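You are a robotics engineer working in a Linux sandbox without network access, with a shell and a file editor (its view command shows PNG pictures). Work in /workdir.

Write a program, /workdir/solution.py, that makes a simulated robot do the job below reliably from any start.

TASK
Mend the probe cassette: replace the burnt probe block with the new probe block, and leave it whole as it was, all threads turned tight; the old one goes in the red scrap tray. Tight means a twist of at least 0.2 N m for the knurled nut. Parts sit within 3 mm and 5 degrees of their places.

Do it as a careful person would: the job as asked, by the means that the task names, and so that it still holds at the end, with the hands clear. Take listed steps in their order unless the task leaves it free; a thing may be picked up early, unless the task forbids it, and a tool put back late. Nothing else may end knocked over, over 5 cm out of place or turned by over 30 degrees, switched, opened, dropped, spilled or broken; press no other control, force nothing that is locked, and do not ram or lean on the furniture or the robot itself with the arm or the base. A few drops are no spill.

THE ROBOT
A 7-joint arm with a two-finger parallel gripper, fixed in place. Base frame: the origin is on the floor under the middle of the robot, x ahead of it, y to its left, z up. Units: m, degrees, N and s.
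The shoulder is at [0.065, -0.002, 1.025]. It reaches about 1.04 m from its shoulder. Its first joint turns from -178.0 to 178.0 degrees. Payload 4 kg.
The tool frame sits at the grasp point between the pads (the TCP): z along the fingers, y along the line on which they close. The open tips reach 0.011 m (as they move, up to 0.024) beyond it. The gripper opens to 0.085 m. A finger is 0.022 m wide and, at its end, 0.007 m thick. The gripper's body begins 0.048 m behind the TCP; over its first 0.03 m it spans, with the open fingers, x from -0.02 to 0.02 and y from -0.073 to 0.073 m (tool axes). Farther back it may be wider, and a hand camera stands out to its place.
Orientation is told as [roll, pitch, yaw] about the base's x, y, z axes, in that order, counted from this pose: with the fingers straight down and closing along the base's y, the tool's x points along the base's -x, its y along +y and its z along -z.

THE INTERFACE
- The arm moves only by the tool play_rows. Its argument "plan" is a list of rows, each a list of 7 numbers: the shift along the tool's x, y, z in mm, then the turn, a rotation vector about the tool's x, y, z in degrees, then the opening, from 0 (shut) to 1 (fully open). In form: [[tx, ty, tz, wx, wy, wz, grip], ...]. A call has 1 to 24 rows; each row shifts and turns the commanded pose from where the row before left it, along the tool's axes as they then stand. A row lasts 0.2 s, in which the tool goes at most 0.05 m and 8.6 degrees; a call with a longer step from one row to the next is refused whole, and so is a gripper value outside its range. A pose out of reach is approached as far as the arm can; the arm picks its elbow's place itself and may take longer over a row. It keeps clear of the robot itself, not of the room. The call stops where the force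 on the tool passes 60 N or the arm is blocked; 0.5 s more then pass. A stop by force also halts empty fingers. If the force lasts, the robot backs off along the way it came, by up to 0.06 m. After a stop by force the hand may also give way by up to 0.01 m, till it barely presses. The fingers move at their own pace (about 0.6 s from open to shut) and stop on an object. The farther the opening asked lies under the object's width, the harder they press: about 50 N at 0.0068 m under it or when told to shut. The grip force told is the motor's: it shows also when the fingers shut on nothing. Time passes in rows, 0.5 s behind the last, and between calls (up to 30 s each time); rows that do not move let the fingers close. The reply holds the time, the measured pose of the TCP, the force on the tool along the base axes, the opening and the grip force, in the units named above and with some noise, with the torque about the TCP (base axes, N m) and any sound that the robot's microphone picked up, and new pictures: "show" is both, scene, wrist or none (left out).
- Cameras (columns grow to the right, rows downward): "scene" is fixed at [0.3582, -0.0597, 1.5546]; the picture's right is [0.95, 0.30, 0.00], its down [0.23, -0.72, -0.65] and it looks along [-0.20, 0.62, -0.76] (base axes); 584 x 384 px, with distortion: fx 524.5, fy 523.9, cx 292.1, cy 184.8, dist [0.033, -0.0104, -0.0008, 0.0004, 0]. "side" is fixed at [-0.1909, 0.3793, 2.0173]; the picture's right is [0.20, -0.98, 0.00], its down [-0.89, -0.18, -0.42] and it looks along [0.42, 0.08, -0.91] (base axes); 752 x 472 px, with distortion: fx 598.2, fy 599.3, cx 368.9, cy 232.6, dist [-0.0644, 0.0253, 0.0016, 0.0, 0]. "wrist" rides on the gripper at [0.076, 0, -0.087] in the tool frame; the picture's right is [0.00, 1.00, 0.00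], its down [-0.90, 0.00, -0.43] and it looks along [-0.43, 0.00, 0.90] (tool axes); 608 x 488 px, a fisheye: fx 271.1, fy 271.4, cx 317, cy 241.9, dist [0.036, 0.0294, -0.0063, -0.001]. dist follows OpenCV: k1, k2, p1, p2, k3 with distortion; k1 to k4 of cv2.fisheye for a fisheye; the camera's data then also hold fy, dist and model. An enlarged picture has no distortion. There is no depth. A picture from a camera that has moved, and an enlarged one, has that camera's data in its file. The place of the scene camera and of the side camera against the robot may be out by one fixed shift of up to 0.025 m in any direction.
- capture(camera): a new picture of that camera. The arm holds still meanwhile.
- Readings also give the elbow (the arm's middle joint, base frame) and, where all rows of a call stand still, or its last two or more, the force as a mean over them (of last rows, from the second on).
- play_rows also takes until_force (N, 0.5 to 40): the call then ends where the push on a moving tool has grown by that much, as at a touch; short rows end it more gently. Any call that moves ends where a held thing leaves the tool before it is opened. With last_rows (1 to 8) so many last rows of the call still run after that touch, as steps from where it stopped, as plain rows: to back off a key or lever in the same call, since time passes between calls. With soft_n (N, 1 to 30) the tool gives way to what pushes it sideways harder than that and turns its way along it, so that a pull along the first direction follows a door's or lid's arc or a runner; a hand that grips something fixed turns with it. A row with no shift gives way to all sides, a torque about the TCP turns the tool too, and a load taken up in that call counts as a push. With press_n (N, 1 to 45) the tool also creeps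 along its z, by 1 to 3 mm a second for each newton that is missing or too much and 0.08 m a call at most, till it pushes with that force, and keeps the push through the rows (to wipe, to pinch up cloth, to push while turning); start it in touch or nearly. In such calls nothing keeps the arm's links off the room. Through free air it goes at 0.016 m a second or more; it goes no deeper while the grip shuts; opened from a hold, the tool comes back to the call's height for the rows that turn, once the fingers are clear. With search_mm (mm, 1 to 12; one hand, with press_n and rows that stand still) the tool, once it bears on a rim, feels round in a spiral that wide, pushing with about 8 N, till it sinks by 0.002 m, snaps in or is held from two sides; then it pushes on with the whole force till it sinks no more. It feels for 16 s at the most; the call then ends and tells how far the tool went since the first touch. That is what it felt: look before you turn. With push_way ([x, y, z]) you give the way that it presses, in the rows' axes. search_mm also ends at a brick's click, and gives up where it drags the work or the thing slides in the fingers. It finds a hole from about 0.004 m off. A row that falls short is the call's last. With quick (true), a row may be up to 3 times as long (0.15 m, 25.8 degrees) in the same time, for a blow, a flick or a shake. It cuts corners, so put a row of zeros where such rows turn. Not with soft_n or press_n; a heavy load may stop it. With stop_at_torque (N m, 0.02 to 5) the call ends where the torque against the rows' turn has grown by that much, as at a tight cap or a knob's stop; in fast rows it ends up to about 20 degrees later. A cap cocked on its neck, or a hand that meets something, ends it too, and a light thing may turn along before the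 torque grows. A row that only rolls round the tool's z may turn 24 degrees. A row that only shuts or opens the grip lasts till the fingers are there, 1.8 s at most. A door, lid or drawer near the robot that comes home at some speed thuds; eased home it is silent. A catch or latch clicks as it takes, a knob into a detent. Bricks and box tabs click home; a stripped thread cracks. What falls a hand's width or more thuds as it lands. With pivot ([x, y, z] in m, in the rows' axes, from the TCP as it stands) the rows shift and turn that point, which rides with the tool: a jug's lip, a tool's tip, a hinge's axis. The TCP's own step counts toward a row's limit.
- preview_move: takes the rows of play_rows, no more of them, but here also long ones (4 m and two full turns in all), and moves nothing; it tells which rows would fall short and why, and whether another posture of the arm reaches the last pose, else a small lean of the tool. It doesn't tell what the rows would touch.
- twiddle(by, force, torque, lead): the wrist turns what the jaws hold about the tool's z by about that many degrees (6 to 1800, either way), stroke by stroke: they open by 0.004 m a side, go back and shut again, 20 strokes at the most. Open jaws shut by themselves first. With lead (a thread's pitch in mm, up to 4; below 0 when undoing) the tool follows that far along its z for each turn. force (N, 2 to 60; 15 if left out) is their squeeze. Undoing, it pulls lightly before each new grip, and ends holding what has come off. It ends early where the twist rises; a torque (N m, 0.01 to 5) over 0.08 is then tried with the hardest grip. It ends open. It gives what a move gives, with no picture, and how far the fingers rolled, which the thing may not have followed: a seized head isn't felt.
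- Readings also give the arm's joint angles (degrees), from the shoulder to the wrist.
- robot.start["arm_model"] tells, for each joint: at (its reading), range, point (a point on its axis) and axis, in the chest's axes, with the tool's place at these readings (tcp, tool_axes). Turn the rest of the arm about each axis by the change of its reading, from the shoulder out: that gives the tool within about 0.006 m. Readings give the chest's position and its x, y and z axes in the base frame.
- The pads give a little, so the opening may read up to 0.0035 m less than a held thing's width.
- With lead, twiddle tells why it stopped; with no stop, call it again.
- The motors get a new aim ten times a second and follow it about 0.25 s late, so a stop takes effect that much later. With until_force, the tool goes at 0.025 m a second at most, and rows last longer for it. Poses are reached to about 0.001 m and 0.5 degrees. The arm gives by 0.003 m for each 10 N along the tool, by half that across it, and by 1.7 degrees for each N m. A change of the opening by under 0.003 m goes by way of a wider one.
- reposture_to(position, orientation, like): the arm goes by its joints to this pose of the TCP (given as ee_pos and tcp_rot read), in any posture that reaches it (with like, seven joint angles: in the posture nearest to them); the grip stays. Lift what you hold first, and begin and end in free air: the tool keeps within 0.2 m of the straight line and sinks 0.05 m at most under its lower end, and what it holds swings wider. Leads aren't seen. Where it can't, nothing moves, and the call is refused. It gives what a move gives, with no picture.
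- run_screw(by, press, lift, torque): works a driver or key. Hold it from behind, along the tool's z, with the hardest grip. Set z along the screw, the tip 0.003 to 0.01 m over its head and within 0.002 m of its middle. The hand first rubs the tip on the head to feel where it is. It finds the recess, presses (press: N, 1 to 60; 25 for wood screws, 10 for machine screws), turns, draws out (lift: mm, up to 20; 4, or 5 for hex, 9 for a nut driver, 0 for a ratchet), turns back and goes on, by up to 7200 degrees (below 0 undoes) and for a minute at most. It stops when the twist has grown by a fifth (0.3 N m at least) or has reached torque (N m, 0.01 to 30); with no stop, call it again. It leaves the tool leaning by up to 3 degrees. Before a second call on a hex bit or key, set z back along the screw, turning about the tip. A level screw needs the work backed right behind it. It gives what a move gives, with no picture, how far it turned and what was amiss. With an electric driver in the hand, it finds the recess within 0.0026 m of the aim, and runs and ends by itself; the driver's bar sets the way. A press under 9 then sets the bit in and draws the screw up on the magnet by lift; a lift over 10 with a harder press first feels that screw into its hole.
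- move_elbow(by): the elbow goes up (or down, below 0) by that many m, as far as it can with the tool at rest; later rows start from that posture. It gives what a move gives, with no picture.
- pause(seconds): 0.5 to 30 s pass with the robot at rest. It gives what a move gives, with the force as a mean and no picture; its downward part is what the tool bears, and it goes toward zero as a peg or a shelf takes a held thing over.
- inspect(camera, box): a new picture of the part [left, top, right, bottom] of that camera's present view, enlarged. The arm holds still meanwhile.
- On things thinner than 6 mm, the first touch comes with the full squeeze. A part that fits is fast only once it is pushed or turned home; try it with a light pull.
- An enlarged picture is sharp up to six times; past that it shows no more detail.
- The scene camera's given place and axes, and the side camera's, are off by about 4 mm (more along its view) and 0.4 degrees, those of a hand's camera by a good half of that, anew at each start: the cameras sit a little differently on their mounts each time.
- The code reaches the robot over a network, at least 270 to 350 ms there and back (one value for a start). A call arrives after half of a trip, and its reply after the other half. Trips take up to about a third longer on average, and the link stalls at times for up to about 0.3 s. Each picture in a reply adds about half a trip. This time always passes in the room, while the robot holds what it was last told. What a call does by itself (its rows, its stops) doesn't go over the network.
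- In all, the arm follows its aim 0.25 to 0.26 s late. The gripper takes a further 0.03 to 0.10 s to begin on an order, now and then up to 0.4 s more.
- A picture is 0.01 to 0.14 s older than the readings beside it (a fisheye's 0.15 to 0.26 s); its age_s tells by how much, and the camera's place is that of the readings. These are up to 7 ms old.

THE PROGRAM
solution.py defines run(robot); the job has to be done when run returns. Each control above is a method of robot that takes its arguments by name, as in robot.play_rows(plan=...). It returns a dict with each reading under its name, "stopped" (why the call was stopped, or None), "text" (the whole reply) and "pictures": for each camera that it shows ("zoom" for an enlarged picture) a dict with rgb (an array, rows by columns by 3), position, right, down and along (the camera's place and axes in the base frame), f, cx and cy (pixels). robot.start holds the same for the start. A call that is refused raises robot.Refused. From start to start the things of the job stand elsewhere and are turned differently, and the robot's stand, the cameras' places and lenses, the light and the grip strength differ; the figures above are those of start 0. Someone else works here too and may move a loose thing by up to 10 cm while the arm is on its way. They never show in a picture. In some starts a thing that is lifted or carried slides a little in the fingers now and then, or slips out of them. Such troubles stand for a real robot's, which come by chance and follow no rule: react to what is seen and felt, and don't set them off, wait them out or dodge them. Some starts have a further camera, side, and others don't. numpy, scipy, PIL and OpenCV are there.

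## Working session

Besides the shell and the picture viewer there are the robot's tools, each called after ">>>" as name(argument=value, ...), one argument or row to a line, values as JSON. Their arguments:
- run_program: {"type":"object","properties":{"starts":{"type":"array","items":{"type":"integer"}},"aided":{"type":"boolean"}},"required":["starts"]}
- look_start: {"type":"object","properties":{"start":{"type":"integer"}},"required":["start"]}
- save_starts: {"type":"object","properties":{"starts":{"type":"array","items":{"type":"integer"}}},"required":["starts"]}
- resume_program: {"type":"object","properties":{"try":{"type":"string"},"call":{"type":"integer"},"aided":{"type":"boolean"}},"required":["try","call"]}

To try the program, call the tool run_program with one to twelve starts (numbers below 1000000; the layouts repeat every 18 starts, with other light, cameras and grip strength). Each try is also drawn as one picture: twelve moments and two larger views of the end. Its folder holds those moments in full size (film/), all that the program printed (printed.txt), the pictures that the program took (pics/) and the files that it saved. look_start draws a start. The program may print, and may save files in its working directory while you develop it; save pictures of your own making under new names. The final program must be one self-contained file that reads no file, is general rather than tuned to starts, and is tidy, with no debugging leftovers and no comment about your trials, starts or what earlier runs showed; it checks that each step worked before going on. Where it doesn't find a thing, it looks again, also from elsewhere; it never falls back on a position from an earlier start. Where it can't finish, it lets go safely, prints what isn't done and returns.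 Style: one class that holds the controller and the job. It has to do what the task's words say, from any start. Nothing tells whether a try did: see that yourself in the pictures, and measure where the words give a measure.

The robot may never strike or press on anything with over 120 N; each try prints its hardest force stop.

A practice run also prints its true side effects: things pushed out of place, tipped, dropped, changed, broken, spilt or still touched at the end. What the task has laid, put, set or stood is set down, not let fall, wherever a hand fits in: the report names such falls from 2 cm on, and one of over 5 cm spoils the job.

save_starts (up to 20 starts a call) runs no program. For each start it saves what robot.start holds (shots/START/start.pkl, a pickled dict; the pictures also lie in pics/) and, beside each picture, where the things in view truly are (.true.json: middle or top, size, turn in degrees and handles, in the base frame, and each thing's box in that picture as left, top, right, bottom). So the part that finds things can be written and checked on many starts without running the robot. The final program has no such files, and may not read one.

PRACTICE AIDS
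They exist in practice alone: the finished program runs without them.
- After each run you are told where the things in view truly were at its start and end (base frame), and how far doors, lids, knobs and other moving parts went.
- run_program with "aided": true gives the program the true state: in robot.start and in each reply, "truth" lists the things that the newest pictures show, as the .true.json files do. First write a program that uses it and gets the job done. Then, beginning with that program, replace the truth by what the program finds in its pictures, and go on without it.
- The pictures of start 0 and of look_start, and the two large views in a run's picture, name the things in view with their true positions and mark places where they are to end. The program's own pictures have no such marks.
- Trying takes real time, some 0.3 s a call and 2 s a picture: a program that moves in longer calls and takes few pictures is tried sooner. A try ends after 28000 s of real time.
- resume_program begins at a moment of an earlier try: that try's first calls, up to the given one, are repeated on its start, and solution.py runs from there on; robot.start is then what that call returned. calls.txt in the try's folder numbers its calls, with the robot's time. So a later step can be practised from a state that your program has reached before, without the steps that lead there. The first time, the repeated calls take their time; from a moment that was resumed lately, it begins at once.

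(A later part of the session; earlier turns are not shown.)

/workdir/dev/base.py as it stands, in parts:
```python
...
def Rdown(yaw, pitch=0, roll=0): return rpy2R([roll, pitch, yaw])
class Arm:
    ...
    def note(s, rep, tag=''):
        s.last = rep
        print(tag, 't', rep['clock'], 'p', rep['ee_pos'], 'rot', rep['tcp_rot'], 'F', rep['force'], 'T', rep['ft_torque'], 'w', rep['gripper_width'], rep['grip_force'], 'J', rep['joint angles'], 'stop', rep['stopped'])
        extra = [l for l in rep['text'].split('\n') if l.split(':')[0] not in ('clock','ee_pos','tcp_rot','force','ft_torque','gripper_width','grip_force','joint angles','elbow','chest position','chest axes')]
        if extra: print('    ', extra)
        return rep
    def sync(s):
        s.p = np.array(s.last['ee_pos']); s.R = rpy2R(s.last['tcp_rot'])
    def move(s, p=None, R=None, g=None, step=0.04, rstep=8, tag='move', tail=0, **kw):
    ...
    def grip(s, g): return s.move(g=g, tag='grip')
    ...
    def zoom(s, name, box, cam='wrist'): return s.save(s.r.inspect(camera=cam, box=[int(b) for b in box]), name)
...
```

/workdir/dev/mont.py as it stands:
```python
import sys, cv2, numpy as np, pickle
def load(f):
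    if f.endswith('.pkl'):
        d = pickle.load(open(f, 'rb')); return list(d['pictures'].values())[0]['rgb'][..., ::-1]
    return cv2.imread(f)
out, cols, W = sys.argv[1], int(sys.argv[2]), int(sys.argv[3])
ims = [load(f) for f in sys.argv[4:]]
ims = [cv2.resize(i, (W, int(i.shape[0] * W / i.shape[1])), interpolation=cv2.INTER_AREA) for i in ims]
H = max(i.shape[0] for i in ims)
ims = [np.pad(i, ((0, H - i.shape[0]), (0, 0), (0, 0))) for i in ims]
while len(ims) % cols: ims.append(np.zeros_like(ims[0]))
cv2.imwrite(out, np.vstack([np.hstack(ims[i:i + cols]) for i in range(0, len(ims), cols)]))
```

```bash
cd /workdir; grep -v "joints allow" runs/004_start8/printed.txt | cut -c1-200 | head -90;  R=runs/004_start8; python3 dev/mont.py /tmp/a.png 3 560 $R/nut*.pkl
```

```text
move t 3.3 p [0.5991, 0.3003, 0.9492] rot [-0.3, 0.2, -90.1] F [-0.7, 0.0, 0.0] T [0.02, 0.01, 0.01] w 0.0849 0.2 J [38.5, 47.9, 23.9, 53.3, -18.0, 82.0, 70.6] stop None
move t 5.1 p [0.6019, 0.3004, 0.7785] rot [-0.1, 0.2, -89.9] F [0.1, -0.7, -0.1] T [0.01, 0.02, 0.0] w 0.0849 0.2 J [38.6, 57.9, 21.4, 65.6, -21.0, 60.2, 74.1] stop None
   err [-1.9 -0.4  1.5] 0.25
fix t 6.1 p [0.5994, 0.2998, 0.7809] rot [0.3, -0.2, -89.9] F [-0.3, -0.4, -0.3] T [0.02, 0.01, -0.04] w 0.0849 0.1 J [39.8, 57.5, 23.1, 66.4, -22.0, 60.0, 74.6] stop None
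   err [ 0.6  0.2 -0.9] 0.37
fix t 7.2 p [0.5993, 0.2997, 0.7797] rot [-0.1, 0.2, -90.0] F [-1.0, 0.7, 1.0] T [-0.02, -0.03, -0.02] w 0.0849 0.1 J [39.3, 57.6, 22.7, 66.3, -22.3, 60.2, 74.9] stop None
   err [0.7 0.3 0.3] 0.22
fix t 8.2 p [0.5993, 0.2999, 0.78] rot [-0.1, 0.2, -89.9] F [0.2, 0.7, -0.5] T [0.02, -0.02, -0.02] w 0.0849 0.0 J [39.3, 57.6, 22.7, 66.3, -22.3, 60.2, 74.9] stop None
   err [0.7 0.1 0. ] 0.25
fix t 9.2 p [0.6007, 0.2998, 0.78] rot [-0.1, -0.3, -90.3] F [-0.1, -1.3, -0.2] T [0.03, 0.04, -0.01] w 0.0849 0.0 J [39.5, 57.9, 23.0, 65.6, -22.1, 60.7, 74.2] stop None
grip t 10.2 p [0.6008, 0.2999, 0.7804] rot [0.0, -0.3, -90.3] F [0.1, -0.3, -0.2] T [-0.02, -0.01, -0.01] w 0.0849 0.0 J [39.5, 57.9, 23.0, 65.6, -22.1, 60.7, 74.2] stop None
touch t 14.8 p [0.6007, 0.2994, 0.751] rot [0.0, -0.3, -90.3] F [-1.5, -0.8, -0.4] T [0.02, -0.03, -0.05] w 0.0849 0.3 J [39.1, 60.2, 21.9, 66.4, -22.3, 57.5, 74.4] stop stopped in row 18: the force o
pause t 16.2 p [0.6007, 0.2994, 0.751] rot [0.0, -0.3, -90.3] F [0.7, -0.5, 0.8] T [0.01, -0.02, -0.02] w 0.0849 0.1 J [39.1, 60.2, 21.9, 66.4, -22.3, 57.5, 74.4] stop None
     ['mean force: [-0.45, -0.03, 0.28]']
move t 17.4 p [0.6006, 0.3015, 0.7794] rot [0.2, 0.0, -89.8] F [0.0, 0.0, -0.2] T [-0.02, -0.01, -0.01] w 0.0849 0.0 J [39.2, 57.7, 21.9, 65.9, -21.3, 60.0, 74.2] stop None
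   err [-0.6 -1.5  0.6] 0.28
fix t 18.6 p [0.5998, 0.2996, 0.7801] rot [-0.1, -0.2, -90.2] F [0.3, -0.3, 0.3] T [0.01, -0.03, -0.01] w 0.0849 0.2 J [39.1, 57.7, 22.0, 66.0, -21.2, 60.2, 73.9] stop None
   err [ 0.2  0.4 -0.1] 0.3
fix t 19.7 p [0.5999, 0.2997, 0.7802] rot [0.0, -0.2, -90.2] F [-0.5, 0.5, -0.3] T [0.02, 0.01, -0.01] w 0.0849 0.0 J [39.1, 57.7, 22.0, 66.0, -21.2, 60.2, 73.9] stop None
grip t 20.9 p [0.5999, 0.2997, 0.7801] rot [0.0, -0.2, -90.2] F [0.4, -1.0, 1.0] T [0.0, 0.0, -0.01] w 0.0685 0.1 J [39.1, 57.7, 22.0, 66.0, -21.2, 60.2, 73.9] stop None
touch t 24.7 p [0.5996, 0.3, 0.7567] rot [0.0, -0.2, -90.2] F [-0.5, -0.8, 1.2] T [0.01, -0.02, 0.01] w 0.0685 0.2 J [38.8, 59.5, 21.1, 66.6, -21.4, 57.7, 74.0] stop stopped in row 15: the force on th
pause t 26.1 p [0.5998, 0.3001, 0.7567] rot [0.0, -0.2, -90.2] F [-0.8, 0.8, 0.6] T [-0.02, -0.01, -0.03] w 0.0685 0.1 J [38.8, 59.5, 21.1, 66.6, -21.4, 57.7, 74.0] stop None
     ['mean force: [-0.21, 0.04, 0.59]']
move t 27.1 p [0.6, 0.2994, 0.7797] rot [0.1, 0.3, -89.8] F [0.7, -0.4, -0.7] T [-0.02, 0.0, 0.02] w 0.0679 0.0 J [38.5, 57.3, 20.9, 66.5, -20.7, 59.5, 74.3] stop None
   err [0.  0.6 0.3] 0.37
fix t 28.2 p [0.5993, 0.3002, 0.7797] rot [-0.3, 0.0, -89.8] F [-0.4, -0.8, 0.0] T [-0.02, -0.01, 0.0] w 0.0683 0.0 J [38.6, 57.7, 21.1, 65.7, -20.6, 60.4, 73.9] stop None
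   err [ 0.7 -0.2  0.3] 0.36
fix t 29.2 p [0.6001, 0.2995, 0.7807] rot [0.1, 0.3, -90.3] F [0.2, 0.2, 1.0] T [0.01, -0.01, 0.02] w 0.0679 0.0 J [38.5, 57.3, 21.1, 66.4, -20.8, 59.6, 73.8] stop None
grip t 30.4 p [0.6, 0.2998, 0.7804] rot [0.4, -0.1, -90.3] F [0.7, 0.1, 1.4] T [0.0, 0.01, -0.01] w 0.051 0.0 J [38.9, 57.3, 21.3, 66.6, -20.6, 59.4, 73.4] stop None
touch t 33.7 p [0.6003, 0.3007, 0.7608] rot [0.3, -0.1, -90.3] F [0.1, 0.1, 1.9] T [-0.03, 0.01, 0.0] w 0.051 0.2 J [38.6, 59.0, 20.6, 66.7, -20.7, 57.6, 73.5] stop stopped in row 12: the force on the
pause t 35.1 p [0.6005, 0.3007, 0.7609] rot [0.4, -0.1, -90.3] F [0.1, 0.6, -0.4] T [0.01, -0.03, 0.01] w 0.051 0.1 J [38.7, 58.9, 20.7, 66.8, -20.7, 57.4, 73.5] stop None
     ['mean force: [0.01, -0.16, 0.27]']
move t 36.1 p [0.5994, 0.2998, 0.78] rot [-0.4, 0.0, -89.8] F [0.1, 0.2, 0.2] T [-0.04, -0.01, 0.0] w 0.051 0.0 J [38.2, 57.5, 20.5, 65.7, -20.1, 60.3, 73.6] stop None
   err [0.6 0.2 0. ] 0.45
fix t 37.1 p [0.6005, 0.2993, 0.7803] rot [0.1, 0.3, -89.8] F [-0.3, 0.5, -0.1] T [0.0, 0.05, -0.01] w 0.051 0.1 J [38.1, 57.2, 20.3, 66.4, -20.2, 59.5, 73.9] stop None
   err [-0.5  0.7 -0.3] 0.37
fix t 38.2 p [0.6, 0.3, 0.7797] rot [0.0, -0.3, -90.3] F [0.5, 0.0, -0.6] T [-0.01, 0.02, -0.02] w 0.051 0.0 J [38.6, 57.6, 20.8, 65.8, -19.9, 60.1, 72.9] stop None
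grip t 39.4 p [0.6001, 0.2998, 0.7795] rot [0.0, -0.3, -90.3] F [-1.0, -0.7, 0.1] T [0.0, 0.04, -0.03] w 0.0381 0.1 J [38.6, 57.6, 20.8, 65.8, -19.9, 60.1, 72.9] stop None
touch t 42.5 p [0.5996, 0.2998, 0.7627] rot [0.0, -0.3, -90.3] F [0.2, -0.1, 0.0] T [0.01, 0.0, -0.04] w 0.0381 0.0 J [38.4, 58.9, 20.2, 66.3, -20.0, 58.2, 73.0] stop stopped in row 12: the force on t
pause t 43.9 p [0.5997, 0.2998, 0.7626] rot [0.0, -0.3, -90.3] F [0.0, 0.0, 1.1] T [0.01, -0.03, 0.0] w 0.0381 0.0 J [38.4, 58.9, 20.2, 66.3, -20.0, 58.2, 73.0] stop None
     ['mean force: [-0.16, 0.13, 0.62]']
move t 45.0 p [0.5989, 0.3009, 0.7794] rot [0.3, 0.0, -89.8] F [0.4, 0.1, -0.5] T [0.03, -0.01, 0.01] w 0.0381 0.1 J [38.5, 57.2, 20.1, 66.6, -19.4, 59.1, 73.1] stop None
   err [ 1.1 -0.9  0.6] 0.36
fix t 46.0 p [0.6012, 0.2998, 0.7809] rot [-0.2, 0.0, -90.1] F [-0.7, 0.5, -0.1] T [-0.01, -0.01, 0.02] w 0.0383 0.1 J [38.0, 57.5, 20.0, 65.5, -19.5, 60.3, 73.0] stop None
   err [-1.2  0.2 -0.9] 0.22
fix t 47.0 p [0.5995, 0.3, 0.7806] rot [-0.2, 0.0, -90.1] F [-0.6, -0.9, 0.0] T [-0.04, 0.02, 0.01] w 0.0383 0.1 J [38.1, 57.4, 20.0, 65.9, -19.5, 60.0, 72.9] stop None
grip t 48.2 p [0.5996, 0.3, 0.7797] rot [-0.2, 0.0, -90.1] F [0.0, -0.2, 0.4] T [0.0, -0.03, 0.01] w 0.0253 0.0 J [38.1, 57.4, 20.0, 65.9, -19.5, 59.9, 73.0] stop None
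touch t 51.4 p [0.6005, 0.2996, 0.7639] rot [-0.1, 0.0, -90.1] F [-0.8, 0.7, 0.1] T [0.0, 0.01, -0.04] w 0.0253 0.0 J [37.8, 58.7, 19.4, 66.2, -19.6, 58.2, 73.1] stop stopped in row 11: the force on t
pause t 52.8 p [0.6006, 0.2996, 0.7639] rot [-0.1, 0.0, -90.1] F [-0.1, -0.5, 0.0] T [0.0, -0.01, -0.01] w 0.0253 0.1 J [37.8, 58.7, 19.4, 66.2, -19.6, 58.2, 73.1] stop None
     ['mean force: [-0.2, -0.04, 0.31]']
move t 54.0 p [0.5995, 0.2999, 0.7795] rot [0.1, 0.1, -90.1] F [1.1, -0.7, 0.0] T [0.01, -0.01, 0.01] w 0.0253 0.1 J [37.9, 57.2, 19.5, 66.3, -19.1, 59.3, 72.8] stop None
   err [0.5 0.1 0.5] 0.17
fix t 55.1 p [0.6009, 0.2994, 0.7793] rot [0.0, 0.1, -90.1] F [-0.1, -0.1, 0.5] T [0.01, 0.03, -0.01] w 0.0253 0.0 J [37.8, 57.4, 19.4, 65.9, -19.0, 59.6, 72.8] stop None
   err [-0.9  0.6  0.7] 0.14
fix t 56.1 p [0.5998, 0.3004, 0.7805] rot [0.0, 0.1, -89.6] F [0.0, 0.9, 0.8] T [-0.01, 0.0, -0.03] w 0.0253 0.0 J [37.9, 57.2, 19.3, 66.0, -18.9, 59.6, 73.1] stop None
grip t 57.3 p [0.5999, 0.3003, 0.7807] rot [0.0, 0.1, -89.6] F [-0.2, 0.2, -0.6] T [0.0, -0.01, -0.03] w 0.0002 38.9 J [37.9, 57.2, 19.3, 66.0, -18.9, 59.6, 73.1] stop None
touch t 60.5 p [0.5996, 0.3004, 0.7639] rot [0.0, 0.0, -89.6] F [-0.5, -0.1, 0.7] T [0.02, 0.01, -0.02] w 0.0002 38.5 J [37.7, 58.6, 18.8, 66.4, -19.0, 57.9, 73.1] stop stopped in row 12: the force on
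pause t 61.9 p [0.5999, 0.3005, 0.7639] rot [0.0, 0.1, -89.6] F [0.4, 0.0, 0.7] T [0.04, 0.01, -0.01] w 0.0002 38.2 J [37.6, 58.6, 18.7, 66.4, -19.0, 57.8, 73.2] stop None
     ['mean force: [0.03, -0.03, 0.27]']
move t 62.9 p [0.6003, 0.2994, 0.7805] rot [0.0, 0.1, -90.1] F [0.5, 0.4, 0.4] T [0.01, 0.01, 0.03] w 0.0002 38.6 J [37.6, 57.2, 19.0, 66.1, -18.5, 59.5, 72.5] stop None
   err [-0.3  0.6 -0.5] 0.14
fix t 63.9 p [0.5995, 0.3007, 0.7795] rot [0.0, 0.1, -90.1] F [0.1, 0.3, -0.1] T [0.0, 0.0, -0.02] w 0.0002 39.0 J [37.7, 57.3, 18.9, 66.1, -18.6, 59.4, 72.4] stop None
   err [ 0.5 -0.7  0.5] 0.14
fix t 65.0 p [0.6006, 0.2996, 0.7805] rot [0.0, 0.1, -90.1] F [0.6, 0.1, -0.8] T [0.0, 0.02, 0.01] w 0.0002 39.0 J [37.6, 57.2, 18.9, 66.0, -18.5, 59.5, 72.4] stop None
grip t 66.4 p [0.6, 0.3001, 0.7797] rot [-0.1, -0.6, -90.1] F [0.2, 0.6, -0.8] T [0.02, 0.03, -0.03] w 0.0428 0.1 J [38.0, 57.6, 19.2, 65.4, -18.1, 60.1, 71.9] stop None
move t 67.8 p [0.5989, 0.2969, 0.8706] rot [-0.1, 0.0, -90.1] F [0.4, 0.3, -1.6] T [0.01, 0.01, 0.0] w 0.0428 0.0 J [37.3, 50.7, 19.2, 61.8, -15.7, 70.0, 70.5] stop None
move t 69.2 p [0.4863, 0.3328, 0.8697] rot [0.0, -0.1, -90.1] F [0.0, -0.8, -0.8] T [0.06, 0.01, -0.02] w 0.0428 0.0 J [49.4, 41.3, 20.2, 81.7, -15.2, 59.7, 63.7] stop None
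move t 70.3 p [0.4888, 0.335, 0.8402] rot [-0.2, 0.0, -90.1] F [0.5, 0.1, 0.3] T [0.02, -0.02, -0.01] w 0.0428 0.1 J [48.6, 43.9, 19.0, 82.6, -15.9, 56.3, 64.2] stop None
   err [-0.8 -1.  -0.2] 0.22
fix t 71.3 p [0.4878, 0.3338, 0.8401] rot [-0.1, 0.0, -90.1] F [-0.5, -0.4, -0.8] T [0.0, 0.0, 0.01] w 0.0428 0.1 J [48.7, 43.8, 19.0, 83.0, -15.8, 56.1, 64.3] stop None
   err [ 0.2  0.2 -0.1] 0.14
fix t 72.3 p [0.4877, 0.3336, 0.84] rot [0.5, -0.1, -90.1] F [0.8, 0.3, 0.2] T [0.03, -0.05, -0.02] w 0.0428 0.1 J [49.1, 43.5, 19.3, 83.7, -15.6, 55.1, 63.9] stop None
   err [0.3 0.4 0. ] 0.52
fix t 73.4 p [0.4879, 0.3336, 0.8401] rot [-0.2, 0.0, -90.1] F [-0.1, -0.4, -0.6] T [0.02, 0.01, 0.0] w 0.0428 0.1 J [48.6, 43.7, 19.0, 83.0, -15.8, 56.0, 64.3] stop None
   err [ 0.1  0.4 -0.1] 0.22
fix t 74.4 p [0.4889, 0.3343, 0.8401] rot [-0.2, 0.0, -89.6] F [0.1, -0.6, 0.5] T [-0.02, -0.04, -0.01] w 0.0428 0.1 J [48.5, 43.9, 18.8, 82.7, -15.7, 56.2, 64.6] stop None
move t 75.9 p [0.489, 0.335, 0.8181] rot [-0.1, 0.0, -90.1] F [-0.4, -0.4, 0.0] T [0.0, 0.0, 0.03] w 0.0428 0.1 J [49.1, 45.9, 19.7, 83.7, -17.6, 53.6, 65.5] stop None
   err [-1.  -1.   0.9] 0.14
fix t 76.9 p [0.4877, 0.3342, 0.8192] rot [-0.1, 0.0, -90.1] F [0.2, -0.4, -0.2] T [0.02, -0.01, 0.05] w 0.0428 0.1 J [49.1, 45.6, 19.7, 84.0, -17.5, 53.5, 65.5] stop None
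   err [ 0.3 -0.2 -0.2] 0.14
fix t 77.9 p [0.4878, 0.3342, 0.819] rot [-0.2, 0.0, -90.1] F [0.0, -0.4, -0.7] T [0.02, 0.01, -0.01] w 0.0428 0.0 J [49.1, 45.7, 19.7, 84.0, -17.5, 53.6, 65.5] stop None
   err [ 0.2 -0.2  0. ] 0.22
fix t 78.9 p [0.4868, 0.3336, 0.819] rot [0.6, -0.1, -90.1] F [0.4, 0.2, 0.5] T [0.0, 0.0, 0.0] w 0.0428 0.1 J [49.6, 45.3, 20.0, 84.9, -17.3, 52.5, 65.3] stop None
   err [1.2 0.4 0. ] 0.62
fix t 80.0 p [0.4884, 0.3335, 0.8191] rot [-0.1, 0.0, -89.6] F [-0.1, -0.2, -0.5] T [-0.01, -0.01, 0.0] w 0.0428 0.0 J [48.9, 45.6, 19.5, 84.0, -17.4, 53.5, 66.0] stop None
twiddle t 152.6 p [0.4884, 0.3343, 0.8213] rot [-0.9, 0.1, -89.9] F [0.6, 0.4, -0.3] T [0.01, 0.01, 0.01] w 0.0386 0.0 J [32.1, 45.6, -9.6, 82.3, 7.8, 53.4, 46.6] stop None
     ['mean force: [0.02, -0.08, -0.06]', 'fingers rolled: -720.0', 'strokes: 6']
twiddle t 227.1 p [0.488, 0.3335, 0.8239] rot [-0.7, 0.2, -89.4] F [-1.5, 0.0, 0.3] T [0.01, 0.02, -0.01] w 0.0386 0.0 J [28.2, 46.0, -16.5, 82.4, 13.9, 54.0, 42.4] stop None
     ['mean force: [0.11, 0.32, 0.02]', 'fingers rolled: -720.0', 'strokes: 6']
twiddle t 301.2 p [0.4884, 0.3341, 0.8257] rot [-1.3, 0.4, -89.7] F [-1.1, 0.4, 0.9] T [-0.02, -0.02, -0.01] w 0.0395 0.0 J [26.8, 46.5, -18.7, 81.6, 15.0, 55.1, 41.6] stop None
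```

View /tmp/a.png

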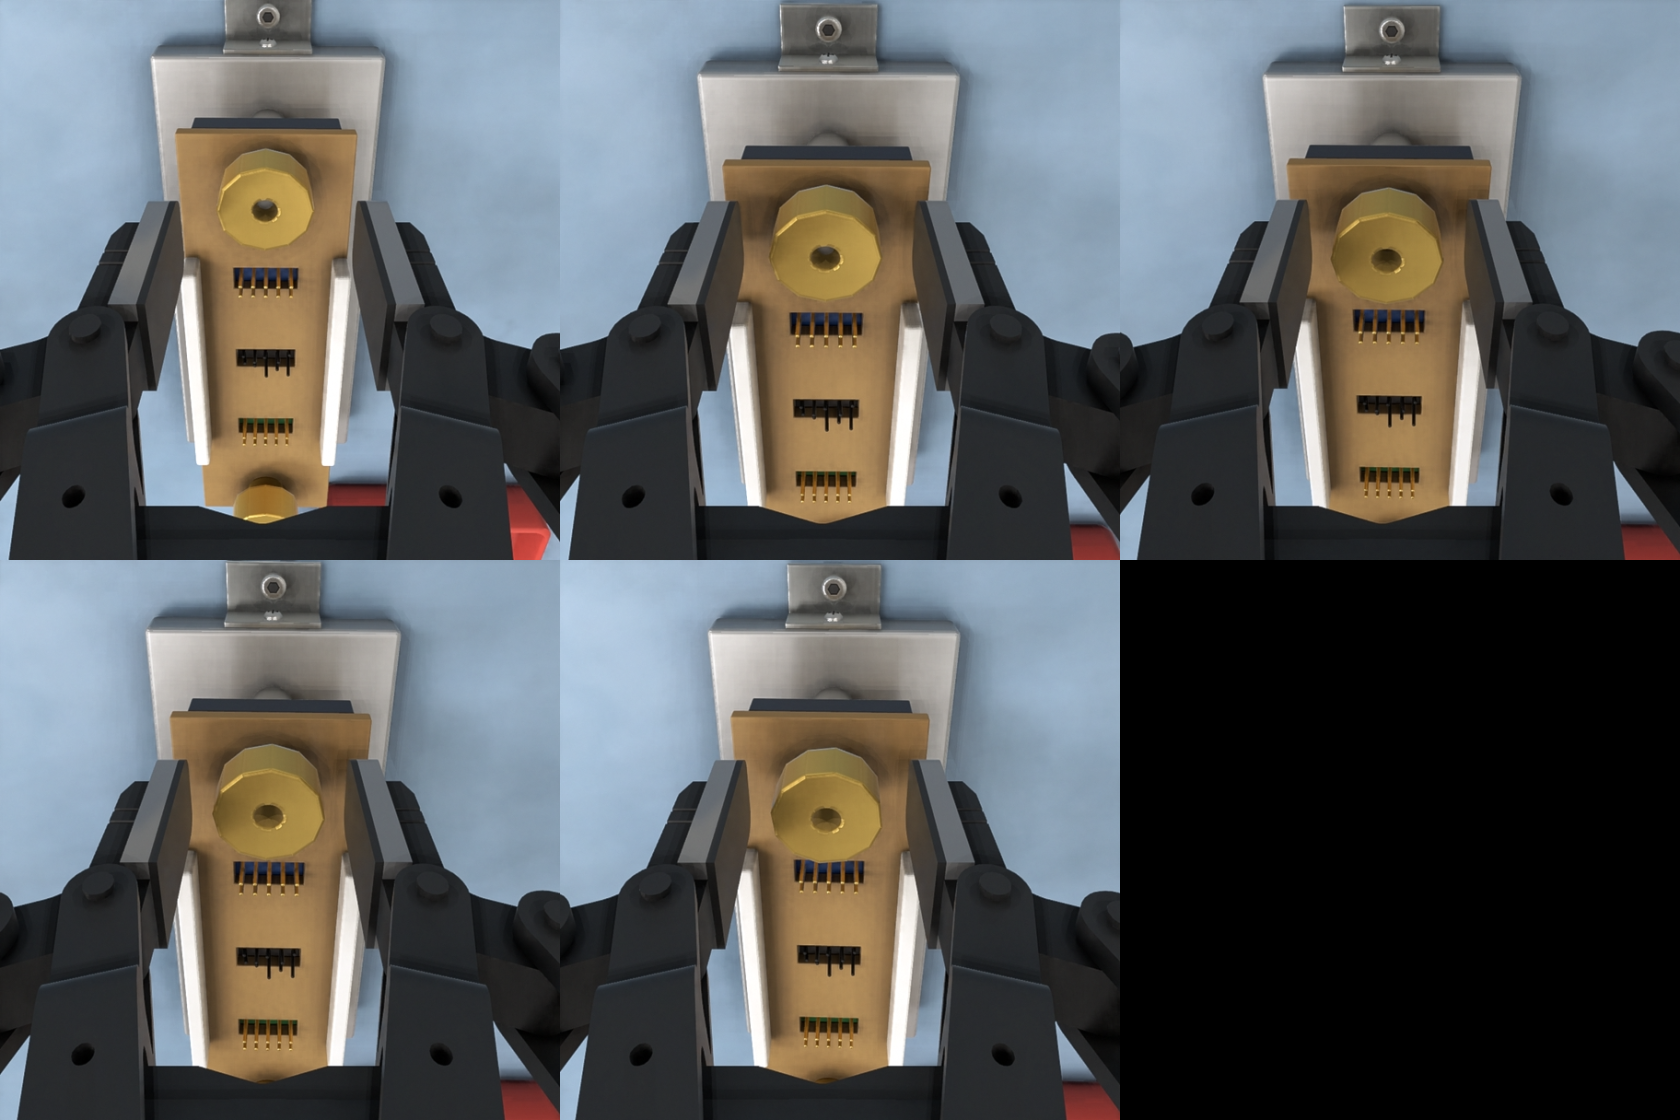

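```bash
cd /workdir; cat > dev/e4.py <<'EOF'
import time
def fix(a, p, R, tol=0.0004, n=4):
    p = np.array(p, float)
    a.move(p, R)
    for i in range(n):
        e = p - np.array(a.last['ee_pos'])
        if np.linalg.norm(e) < tol: break
        a.move(a.p + e * 0.7, tag='fix')
def run(robot):
    a = Arm(robot)
    R = Rdown(-90)
    t = time.time()
    for i in range(3):
        rep = a.note(robot.twiddle(by=-1800, force=30, lead=-1.0), 'twiddle')
        a.zoom(f'nut2_{i}', [200, 200, 440, 400])
        if rep['grip_force'] > 3: break
    a.sync(); a.g = 0.2
    a.move(a.p + [0, 0, 0.02])
    rep = a.zoom(f'nut3', [200, 200, 440, 400]); print(rep['truth'])
    a.move([0.62, 0.42, 0.85], R)
    a.move([0.62, 0.42, 0.78], R)
    a.move([0.62, 0.42, 0.76], R, step=0.002, until_force=4, tag='touch')
    a.grip(0.5)
    rep = a.zoom(f'nut4', [200, 200, 440, 400]); print(rep['truth'])
    a.move([0.62, 0.42, 0.85], R)
    a.move([0.488, 0.186, 0.85], R)
    fix(a, [0.488, 0.186, 0.83], R)
    fix(a, [0.488, 0.186, 0.819], R)
    for i in range(4):
        rep = a.note(robot.twiddle(by=-1800, force=30, lead=-1.0), 'twiddle')
        if rep['grip_force'] > 3: break
    a.sync(); a.g = 0.2
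    a.move(a.p + [0, 0, 0.02])
    a.move([0.62, 0.36, 0.85], R)
    a.move([0.62, 0.36, 0.78], R)
    a.move([0.62, 0.36, 0.76], R, step=0.002, until_force=4, tag='touch')
    a.grip(0.5)
    a.move([0.62, 0.36, 0.85], R)
    a.move([0.488, 0.26, 0.85], R, g=1)
    rep = a.zoom(f'top', [160, 100, 480, 400]); print(rep['truth'])
EOF
cat dev/base.py dev/e4.py > solution.py
```

```text
(no output)
```

>>> resume_program(
  try="004_start8",
  call=62,
  aided=true,
)

```text
start 8: the program ran to its end; ended at 567 s after 32 calls; force stops 0; side effects: none; picture: runs/005_start8/film.png
truly, at the start (base frame, m): probe block middle [0.488, 0.296, 0.775], turned -90.0 degrees; probe block middle [0.488, 0.224, 0.775], turned -90.0 degrees; new probe block middle [0.443, 0.413, 0.761], turned -52.0 degrees; retainer plate middle [0.488, 0.26, 0.782], turned -90.0 degrees; guide plate middle [0.488, 0.26, 0.793], turned -90.0 degrees; knurled nut middle [0.488, 0.334, 0.799], turned -90.0 degrees; knurled nut middle [0.488, 0.186, 0.799], turned -90.0 degrees; burnt probe block middle [0.488, 0.26, 0.775], turned -90.0 degrees; red scrap tray top [0.578, 0.05, 0.744], turned -90.0 degrees
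truly, at the end (base frame, m): probe block middle [0.488, 0.296, 0.775], turned -90.0 degrees; probe block middle [0.488, 0.224, 0.775], turned -90.0 degrees; new probe block middle [0.443, 0.413, 0.761], turned -52.0 degrees; retainer plate middle [0.488, 0.26, 0.782], turned -90.0 degrees; guide plate middle [0.488, 0.26, 0.793], turned -90.0 degrees; knurled nut middle [0.62, 0.42, 0.749], turned -99.0 degrees; knurled nut middle [0.619, 0.359, 0.749], turned -90.0 degrees; burnt probe block middle [0.488, 0.26, 0.775], turned -90.0 degrees; red scrap tray top [0.578, 0.05, 0.744], turned -90.0 degrees; scrap tray middle [0.578, 0.05, 0.752], turned -90.0 degrees; leaflet middle [0.79, 0.266, 0.873], turned -97.0 degrees
 got
     ["joints allow a turn about the tool's z of: [250.0, -140.0]", "stopped in row 8: the force on the tool changed by as much as was asked; the commanded pose now lies on the row's line, as far along as the tool got"]
grip t 561.4 p [0.6185, 0.3602, 0.7707] rot [0.1, -0.1, -89.6] F [0.8, 0.3, 0.2] T [0.01, 0.0, 0.01] w 0.0426 0.1 J [25.0, 66.0, -22.2, 49.8, 22.1, 67.5, 47.1] stop None
     ['mean force: [-0.1, -0.19, 0.15]', "joints allow a turn about the tool's z of: [250.0, -140.0]"]
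move t 563.4 p [0.6203, 0.3585, 0.8497] rot [0.1, -0.1, -90.1] F [0.5, -0.3, -0.5] T [0.01, 0.02, 0.0] w 0.0426 0.1 J [25.2, 61.2, -22.8, 45.2, 20.6, 76.6, 48.3] stop None
     ["joints allow a turn about the tool's z of: [240.0, -140.0]"]
move t 566.0 p [0.4883, 0.2586, 0.8489] rot [-0.2, 0.1, -90.4] F [0.1, 0.3, 0.7] T [0.0, -0.01, 0.02] w 0.0851 0.0 J [15.7, 40.6, -24.8, 90.9, 19.7, 53.0, 42.3] stop None
     ["joints allow a turn about the tool's z of: [280.0, -160.0]"]
[{'name': 'probe block', 'centre': [0.488, 0.296, 0.775], 'size': [0.02, 0.032, 0.043], 'yaw': -90.0, 'tilt': 0, 'foot_top_z': [0.754, 0.797]}, {'name': 'probe block', 'centre': [0.488, 0.224, 0.775], 'size': [0.02, 0.032, 0.043], 'yaw': -90.0, 'tilt': 0, 'foot_top_z': [0.754, 0.797]}, {'name': 'new probe block', 'centre': [0.443, 0.413, 0.761], 'size': [0.02, 0.032, 0.043], 'yaw': -52.0, 'tilt': 0, 'foot_top_z': [0.74, 0.783]}, {'name': 'retainer plate', 'centre': [0.488, 0.26, 0.782], 'size': [0.176, 0.044, 0.008], 'yaw': -90.0, 'tilt': 0, 'foot_top_z': [0.778, 0.786]}, {'name': 'guide plate', 'centre': [0.488, 0.26, 0.793], 'size': [0.176, 0.052, 0.014], 'yaw': -90.0, 'tilt': 0, 'foot_top_z': [0.786, 0.8]}, {'name': 'knurled nut', 'centre': [0.62, 0.42, 0.749], 'size': [0.026, 0.026, 0.018], 'yaw': -99.0, 'tilt': 0, 'foot_top_z': [0.74, 0.758]}, {'name': 'knurled nut', 'centre': [0.619, 0.359, 0.749], 'size': [0.026, 0.026, 0.018], 'yaw': -90.0, 'tilt': 0, 'foot_top_z': [0.74, 0.758]}, {'name': 'burnt probe block', 'centre': [0.488, 0.26, 0.775], 'size': [0.02, 0.032, 0.043], 'yaw': -90.0, 'tilt': 0, 'foot_top_z': [0.754, 0.797]}, {'name': 'red scrap tray', 'top': [0.578, 0.05, 0.744], 'size': [0.108, 0.108], 'yaw': -90.0}, {'name': 'scrap tray', 'centre': [0.578, 0.05, 0.752], 'size': [0.12, 0.12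, 0.025], 'yaw': -90.0, 'tilt': 0, 'foot_top_z': [0.74, 0.765]}, {'name': 'leaflet', 'centre': [0.79, 0.266, 0.873], 'size': [0.42, 0.193, 0.265], 'yaw': -97.0, 'tilt': 0, 'foot_top_z': [0.74, 1.005]}]
```

```bash
cd /workdir; R=$(ls -d runs/* | tail -1); echo $R; grep -v "joints allow" $R/printed.txt | cut -c1-300 | grep -v '^move\|^fix'
```

```text
runs/005_start8
twiddle t 310.3 p [0.4888, 0.3334, 0.8313] rot [1.3, 0.5, 50.4] F [0.4, -0.1, 0.7] T [0.05, 0.01, 0.01] w 0.0258 51.6 J [11.0, 55.9, -52.4, 80.6, 44.4, 66.0, 161.1] stop it has come off its thread and is still held
     ['fingers rolled: -140.0', 'strokes: 2', 'stopped: it has come off its thread and is still held']
[{'name': 'probe block', 'centre': [0.488, 0.296, 0.775], 'size': [0.02, 0.032, 0.043], 'yaw': -90.0, 'tilt': 0, 'foot_top_z': [0.754, 0.797]}, {'name': 'probe block', 'centre': [0.488, 0.224, 0.775], 'size': [0.02, 0.032, 0.043], 'yaw': -90.0, 'tilt': 0, 'foot_top_z': [0.754, 0.797]}, {'name': 'new
touch t 322.0 p [0.62, 0.4203, 0.7694] rot [0.0, 0.1, -89.9] F [-0.2, -0.6, 0.5] T [-0.02, -0.03, 0.02] w 0.0258 51.0 J [31.8, 72.2, -20.3, 34.2, 19.8, 75.5, 46.7] stop stopped in row 9: the force on the tool changed by as much as was asked; the commanded pose now lies on the row's line, as far alon
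grip t 323.3 p [0.62, 0.4204, 0.7694] rot [0.0, 0.1, -89.9] F [-0.2, -1.1, 0.3] T [0.03, -0.01, 0.01] w 0.042 0.1 J [31.8, 72.2, -20.3, 34.2, 19.8, 75.5, 46.7] stop None
[{'name': 'probe block', 'centre': [0.488, 0.296, 0.775], 'size': [0.02, 0.032, 0.043], 'yaw': -90.0, 'tilt': 0, 'foot_top_z': [0.754, 0.797]}, {'name': 'probe block', 'centre': [0.488, 0.224, 0.775], 'size': [0.02, 0.032, 0.043], 'yaw': -90.0, 'tilt': 0, 'foot_top_z': [0.754, 0.797]}, {'name': 'new
twiddle t 413.9 p [0.488, 0.1866, 0.8224] rot [-0.6, -0.4, 49.8] F [0.1, 0.6, -0.5] T [0.01, -0.03, 0.01] w 0.0389 0.0 J [-9.5, 51.2, -56.7, 99.5, 50.8, 58.1, 163.2] stop None
     ['mean force: [0.07, -0.11, 0.06]', 'fingers rolled: -860.0', 'strokes: 6']
twiddle t 483.6 p [0.4883, 0.1864, 0.8245] rot [0.4, -0.7, 49.9] F [-0.1, 0.1, -0.2] T [0.03, 0.03, -0.01] w 0.0389 0.1 J [-10.6, 51.7, -57.9, 99.0, 50.4, 58.7, 164.2] stop None
     ['mean force: [0.14, -0.03, 0.13]', 'fingers rolled: -720.0', 'strokes: 5']
twiddle t 550.8 p [0.4882, 0.1856, 0.8325] rot [0.9, -0.2, 50.0] F [-0.2, -0.1, -0.7] T [0.01, -0.01, -0.02] w 0.026 51.9 J [-11.2, 51.6, -59.0, 98.0, 49.3, 60.4, 165.4] stop it has come off its thread and is still held
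     ['fingers rolled: -720.0', 'strokes: 5', 'stopped: it has come off its thread and is still held']
touch t 559.9 p [0.6185, 0.3602, 0.7708] rot [0.1, -0.1, -89.6] F [-0.4, -0.2, 1.1] T [0.02, 0.01, -0.01] w 0.026 52.3 J [25.0, 66.0, -22.2, 49.8, 22.1, 67.5, 47.1] stop stopped in row 8: the force on the tool changed by as much as was asked; the commanded pose now lies on the row's line, as far alo
grip t 561.4 p [0.6185, 0.3602, 0.7707] rot [0.1, -0.1, -89.6] F [0.8, 0.3, 0.2] T [0.01, 0.0, 0.01] w 0.0426 0.1 J [25.0, 66.0, -22.2, 49.8, 22.1, 67.5, 47.1] stop None
[{'name': 'probe block', 'centre': [0.488, 0.296, 0.775], 'size': [0.02, 0.032, 0.043], 'yaw': -90.0, 'tilt': 0, 'foot_top_z': [0.754, 0.797]}, {'name': 'probe block', 'centre': [0.488, 0.224, 0.775], 'size': [0.02, 0.032, 0.043], 'yaw': -90.0, 'tilt': 0, 'foot_top_z': [0.754, 0.797]}, {'name': 'new
```

```bash
cd /workdir; cat >> dev/base.py <<'EOF'
def fix(a, p, R, tol=0.0004, n=4):
    p = np.array(p, float)
    a.move(p, R)
    for i in range(n):
        e = p - np.array(a.last['ee_pos'])
        if np.linalg.norm(e) < tol: break
        a.move(a.p + e * 0.7, tag='fix')
def roll(a, deg, dz, g, pre=1, post=1, tag='roll', **kw):
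    n = int(np.ceil(abs(deg) / 24))
    rows = [[0, 0, 0, 0, 0, 0, g]] * pre + [[0, 0, dz / n, 0, 0, deg / n, g]] * n + [[0, 0, 0, 0, 0, 0, g]] * post
    rep = a.note(a.r.play_rows(plan=rows, **kw), tag)
    a.g = g
    if rep['stopped']: a.sync()
    else:
        a.p = a.p + a.R[:, 2] * dz / 1000; a.R = a.R @ Rot.from_rotvec([0, 0, np.radians(deg)]).as_matrix()
    return rep
EOF
cat > dev/e5.py <<'EOF'
def run(robot):
    a = Arm(robot)
    R = Rdown(-90)
    a.move([0.488, 0.334, 0.90], R, g=0.45)
    for y, py in [(0.334, 0.42), (0.186, 0.36)]:
        a.move([0.488, y, 0.86], R, g=0.45)
        roll(a, 180, 0, 0.45, 0, 0)
        fix(a, [0.488, y, 0.83], a.R)
        fix(a, [0.488, y, 0.819], a.R)
        for i in range(8):
            roll(a, -240, -0.667, 0.2 if i == 0 else 0.26, tag='undo')
            roll(a, 240, 0, 0.42, post=0, tag='back')
        for i in range(4):
            rep = a.note(robot.twiddle(by=-720, force=30, lead=-1.0), 'twiddle')
            if rep['grip_force'] > 3: break
        a.sync(); a.g = 0.2
        a.move(a.p + [0, 0, 0.02])
        a.move([0.62, py, 0.85], R)
        a.move([0.62, py, 0.775], R)
        a.move([0.62, py, 0.76], R, step=0.002, until_force=4, tag='touch')
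        a.grip(0.5)
        a.move([0.62, py, 0.86], R)
    a.move([0.488, 0.26, 0.85], R, g=1)
    rep = a.zoom(f'top', [160, 100, 480, 400]); print(rep['truth'])
EOF
cat dev/base.py dev/e5.py > solution.py
```

```text
(no output)
```

>>> run_program(
  starts=[8],
  aided=true,
)

```text
start 8: the program ran to its end; ended at 490 s after 72 calls; force stops 0; side effects: none; picture: runs/006_start8/film.png
truly, at the start (base frame, m): probe block middle [0.488, 0.296, 0.775], turned -90.0 degrees; probe block middle [0.488, 0.224, 0.775], turned -90.0 degrees; new probe block middle [0.443, 0.413, 0.761], turned -52.0 degrees; retainer plate middle [0.488, 0.26, 0.782], turned -90.0 degrees; guide plate middle [0.488, 0.26, 0.793], turned -90.0 degrees; knurled nut middle [0.488, 0.334, 0.799], turned -90.0 degrees; knurled nut middle [0.488, 0.186, 0.799], turned -90.0 degrees; burnt probe block middle [0.488, 0.26, 0.775], turned -90.0 degrees; red scrap tray top [0.578, 0.05, 0.744], turned -90.0 degrees
truly, at the end (base frame, m): probe block middle [0.488, 0.296, 0.775], turned -90.0 degrees; probe block middle [0.488, 0.224, 0.775], turned -90.0 degrees; new probe block middle [0.443, 0.413, 0.761], turned -52.0 degrees; retainer plate middle [0.488, 0.26, 0.782], turned -90.0 degrees; guide plate middle [0.488, 0.26, 0.793], turned -90.0 degrees; knurled nut middle [0.488, 0.334, 0.805], turned -34.0 degrees; knurled nut middle [0.619, 0.359, 0.749], turned -165.0 degrees; burnt probe block middle [0.488, 0.26, 0.775], turned -90.0 degrees; red scrap tray top [0.578, 0.05, 0.744], turned -90.0 degrees; scrap tray middle [0.578, 0.05, 0.752], turned -90.0 degrees; leaflet middle [0.79, 0.266, 0.873], turned -97.0 degrees
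he tool got
     ["joints allow a turn about the tool's z of: [250.0, -140.0]", "stopped in row 5: the force on the tool changed by as much as was asked; the commanded pose now lies on the row's line, as far along as the tool got"]
grip t 484.9 p [0.6186, 0.36, 0.7716] rot [-0.1, 0.3, -90.0] F [1.1, 0.2, 0.5] T [-0.01, 0.03, 0.02] w 0.042 0.0 J [29.6, 64.2, -8.2, 50.2, 7.8, 65.8, 53.6] stop None
     ['mean force: [-0.02, 0.07, 0.15]', "joints allow a turn about the tool's z of: [250.0, -140.0]"]
move t 486.4 p [0.6194, 0.36, 0.8601] rot [0.1, -0.3, -90.0] F [0.1, 0.4, -0.1] T [0.0, 0.0, 0.0] w 0.042 0.0 J [30.0, 59.2, -8.4, 44.4, 7.7, 76.8, 53.9] stop None
     ["joints allow a turn about the tool's z of: [250.0, -130.0]"]
move t 488.9 p [0.4887, 0.2598, 0.8482] rot [0.0, -0.4, -90.0] F [0.3, 0.0, 0.7] T [0.03, -0.04, 0.02] w 0.0853 0.1 J [25.0, 38.6, -10.0, 91.0, 8.4, 51.3, 51.8] stop None
     ["joints allow a turn about the tool's z of: [280.0, -160.0]"]
[{'name': 'probe block', 'centre': [0.488, 0.296, 0.775], 'size': [0.02, 0.032, 0.043], 'yaw': -90.0, 'tilt': 0, 'foot_top_z': [0.754, 0.797]}, {'name': 'probe block', 'centre': [0.488, 0.224, 0.775], 'size': [0.02, 0.032, 0.043], 'yaw': -90.0, 'tilt': 0, 'foot_top_z': [0.754, 0.797]}, {'name': 'new probe block', 'centre': [0.443, 0.413, 0.761], 'size': [0.02, 0.032, 0.043], 'yaw': -52.0, 'tilt': 0, 'foot_top_z': [0.74, 0.783]}, {'name': 'retainer plate', 'centre': [0.488, 0.26, 0.782], 'size': [0.176, 0.044, 0.008], 'yaw': -90.0, 'tilt': 0, 'foot_top_z': [0.778, 0.786]}, {'name': 'guide plate', 'centre': [0.488, 0.26, 0.793], 'size': [0.176, 0.052, 0.014], 'yaw': -90.0, 'tilt': 0, 'foot_top_z': [0.786, 0.8]}, {'name': 'knurled nut', 'centre': [0.488, 0.334, 0.805], 'size': [0.026, 0.026, 0.018], 'yaw': -34.0, 'tilt':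 0, 'foot_top_z': [0.796, 0.814]}, {'name': 'knurled nut', 'centre': [0.619, 0.359, 0.749], 'size': [0.026, 0.026, 0.018], 'yaw': -165.0, 'tilt': 0, 'foot_top_z': [0.74, 0.758]}, {'name': 'burnt probe block', 'centre': [0.488, 0.26, 0.775], 'size': [0.02, 0.032, 0.043], 'yaw': -90.0, 'tilt': 0, 'foot_top_z': [0.754, 0.797]}, {'name': 'red scrap tray', 'top': [0.578, 0.05, 0.744], 'size': [0.108, 0.108], 'yaw': -90.0}, {'name': 'scrap tray', 'centre': [0.578, 0.05, 0.752], 'size': [0.12, 0.12, 0.025], 'yaw': -90.0, 'tilt': 0, 'foot_top_z': [0.74, 0.765]}, {'name': 'leaflet', 'centre': [0.79, 0.266, 0.873], 'size': [0.42, 0.193, 0.265], 'yaw': -97.0, 'tilt': 0, 'foot_top_z': [0.74, 1.005]}]
```

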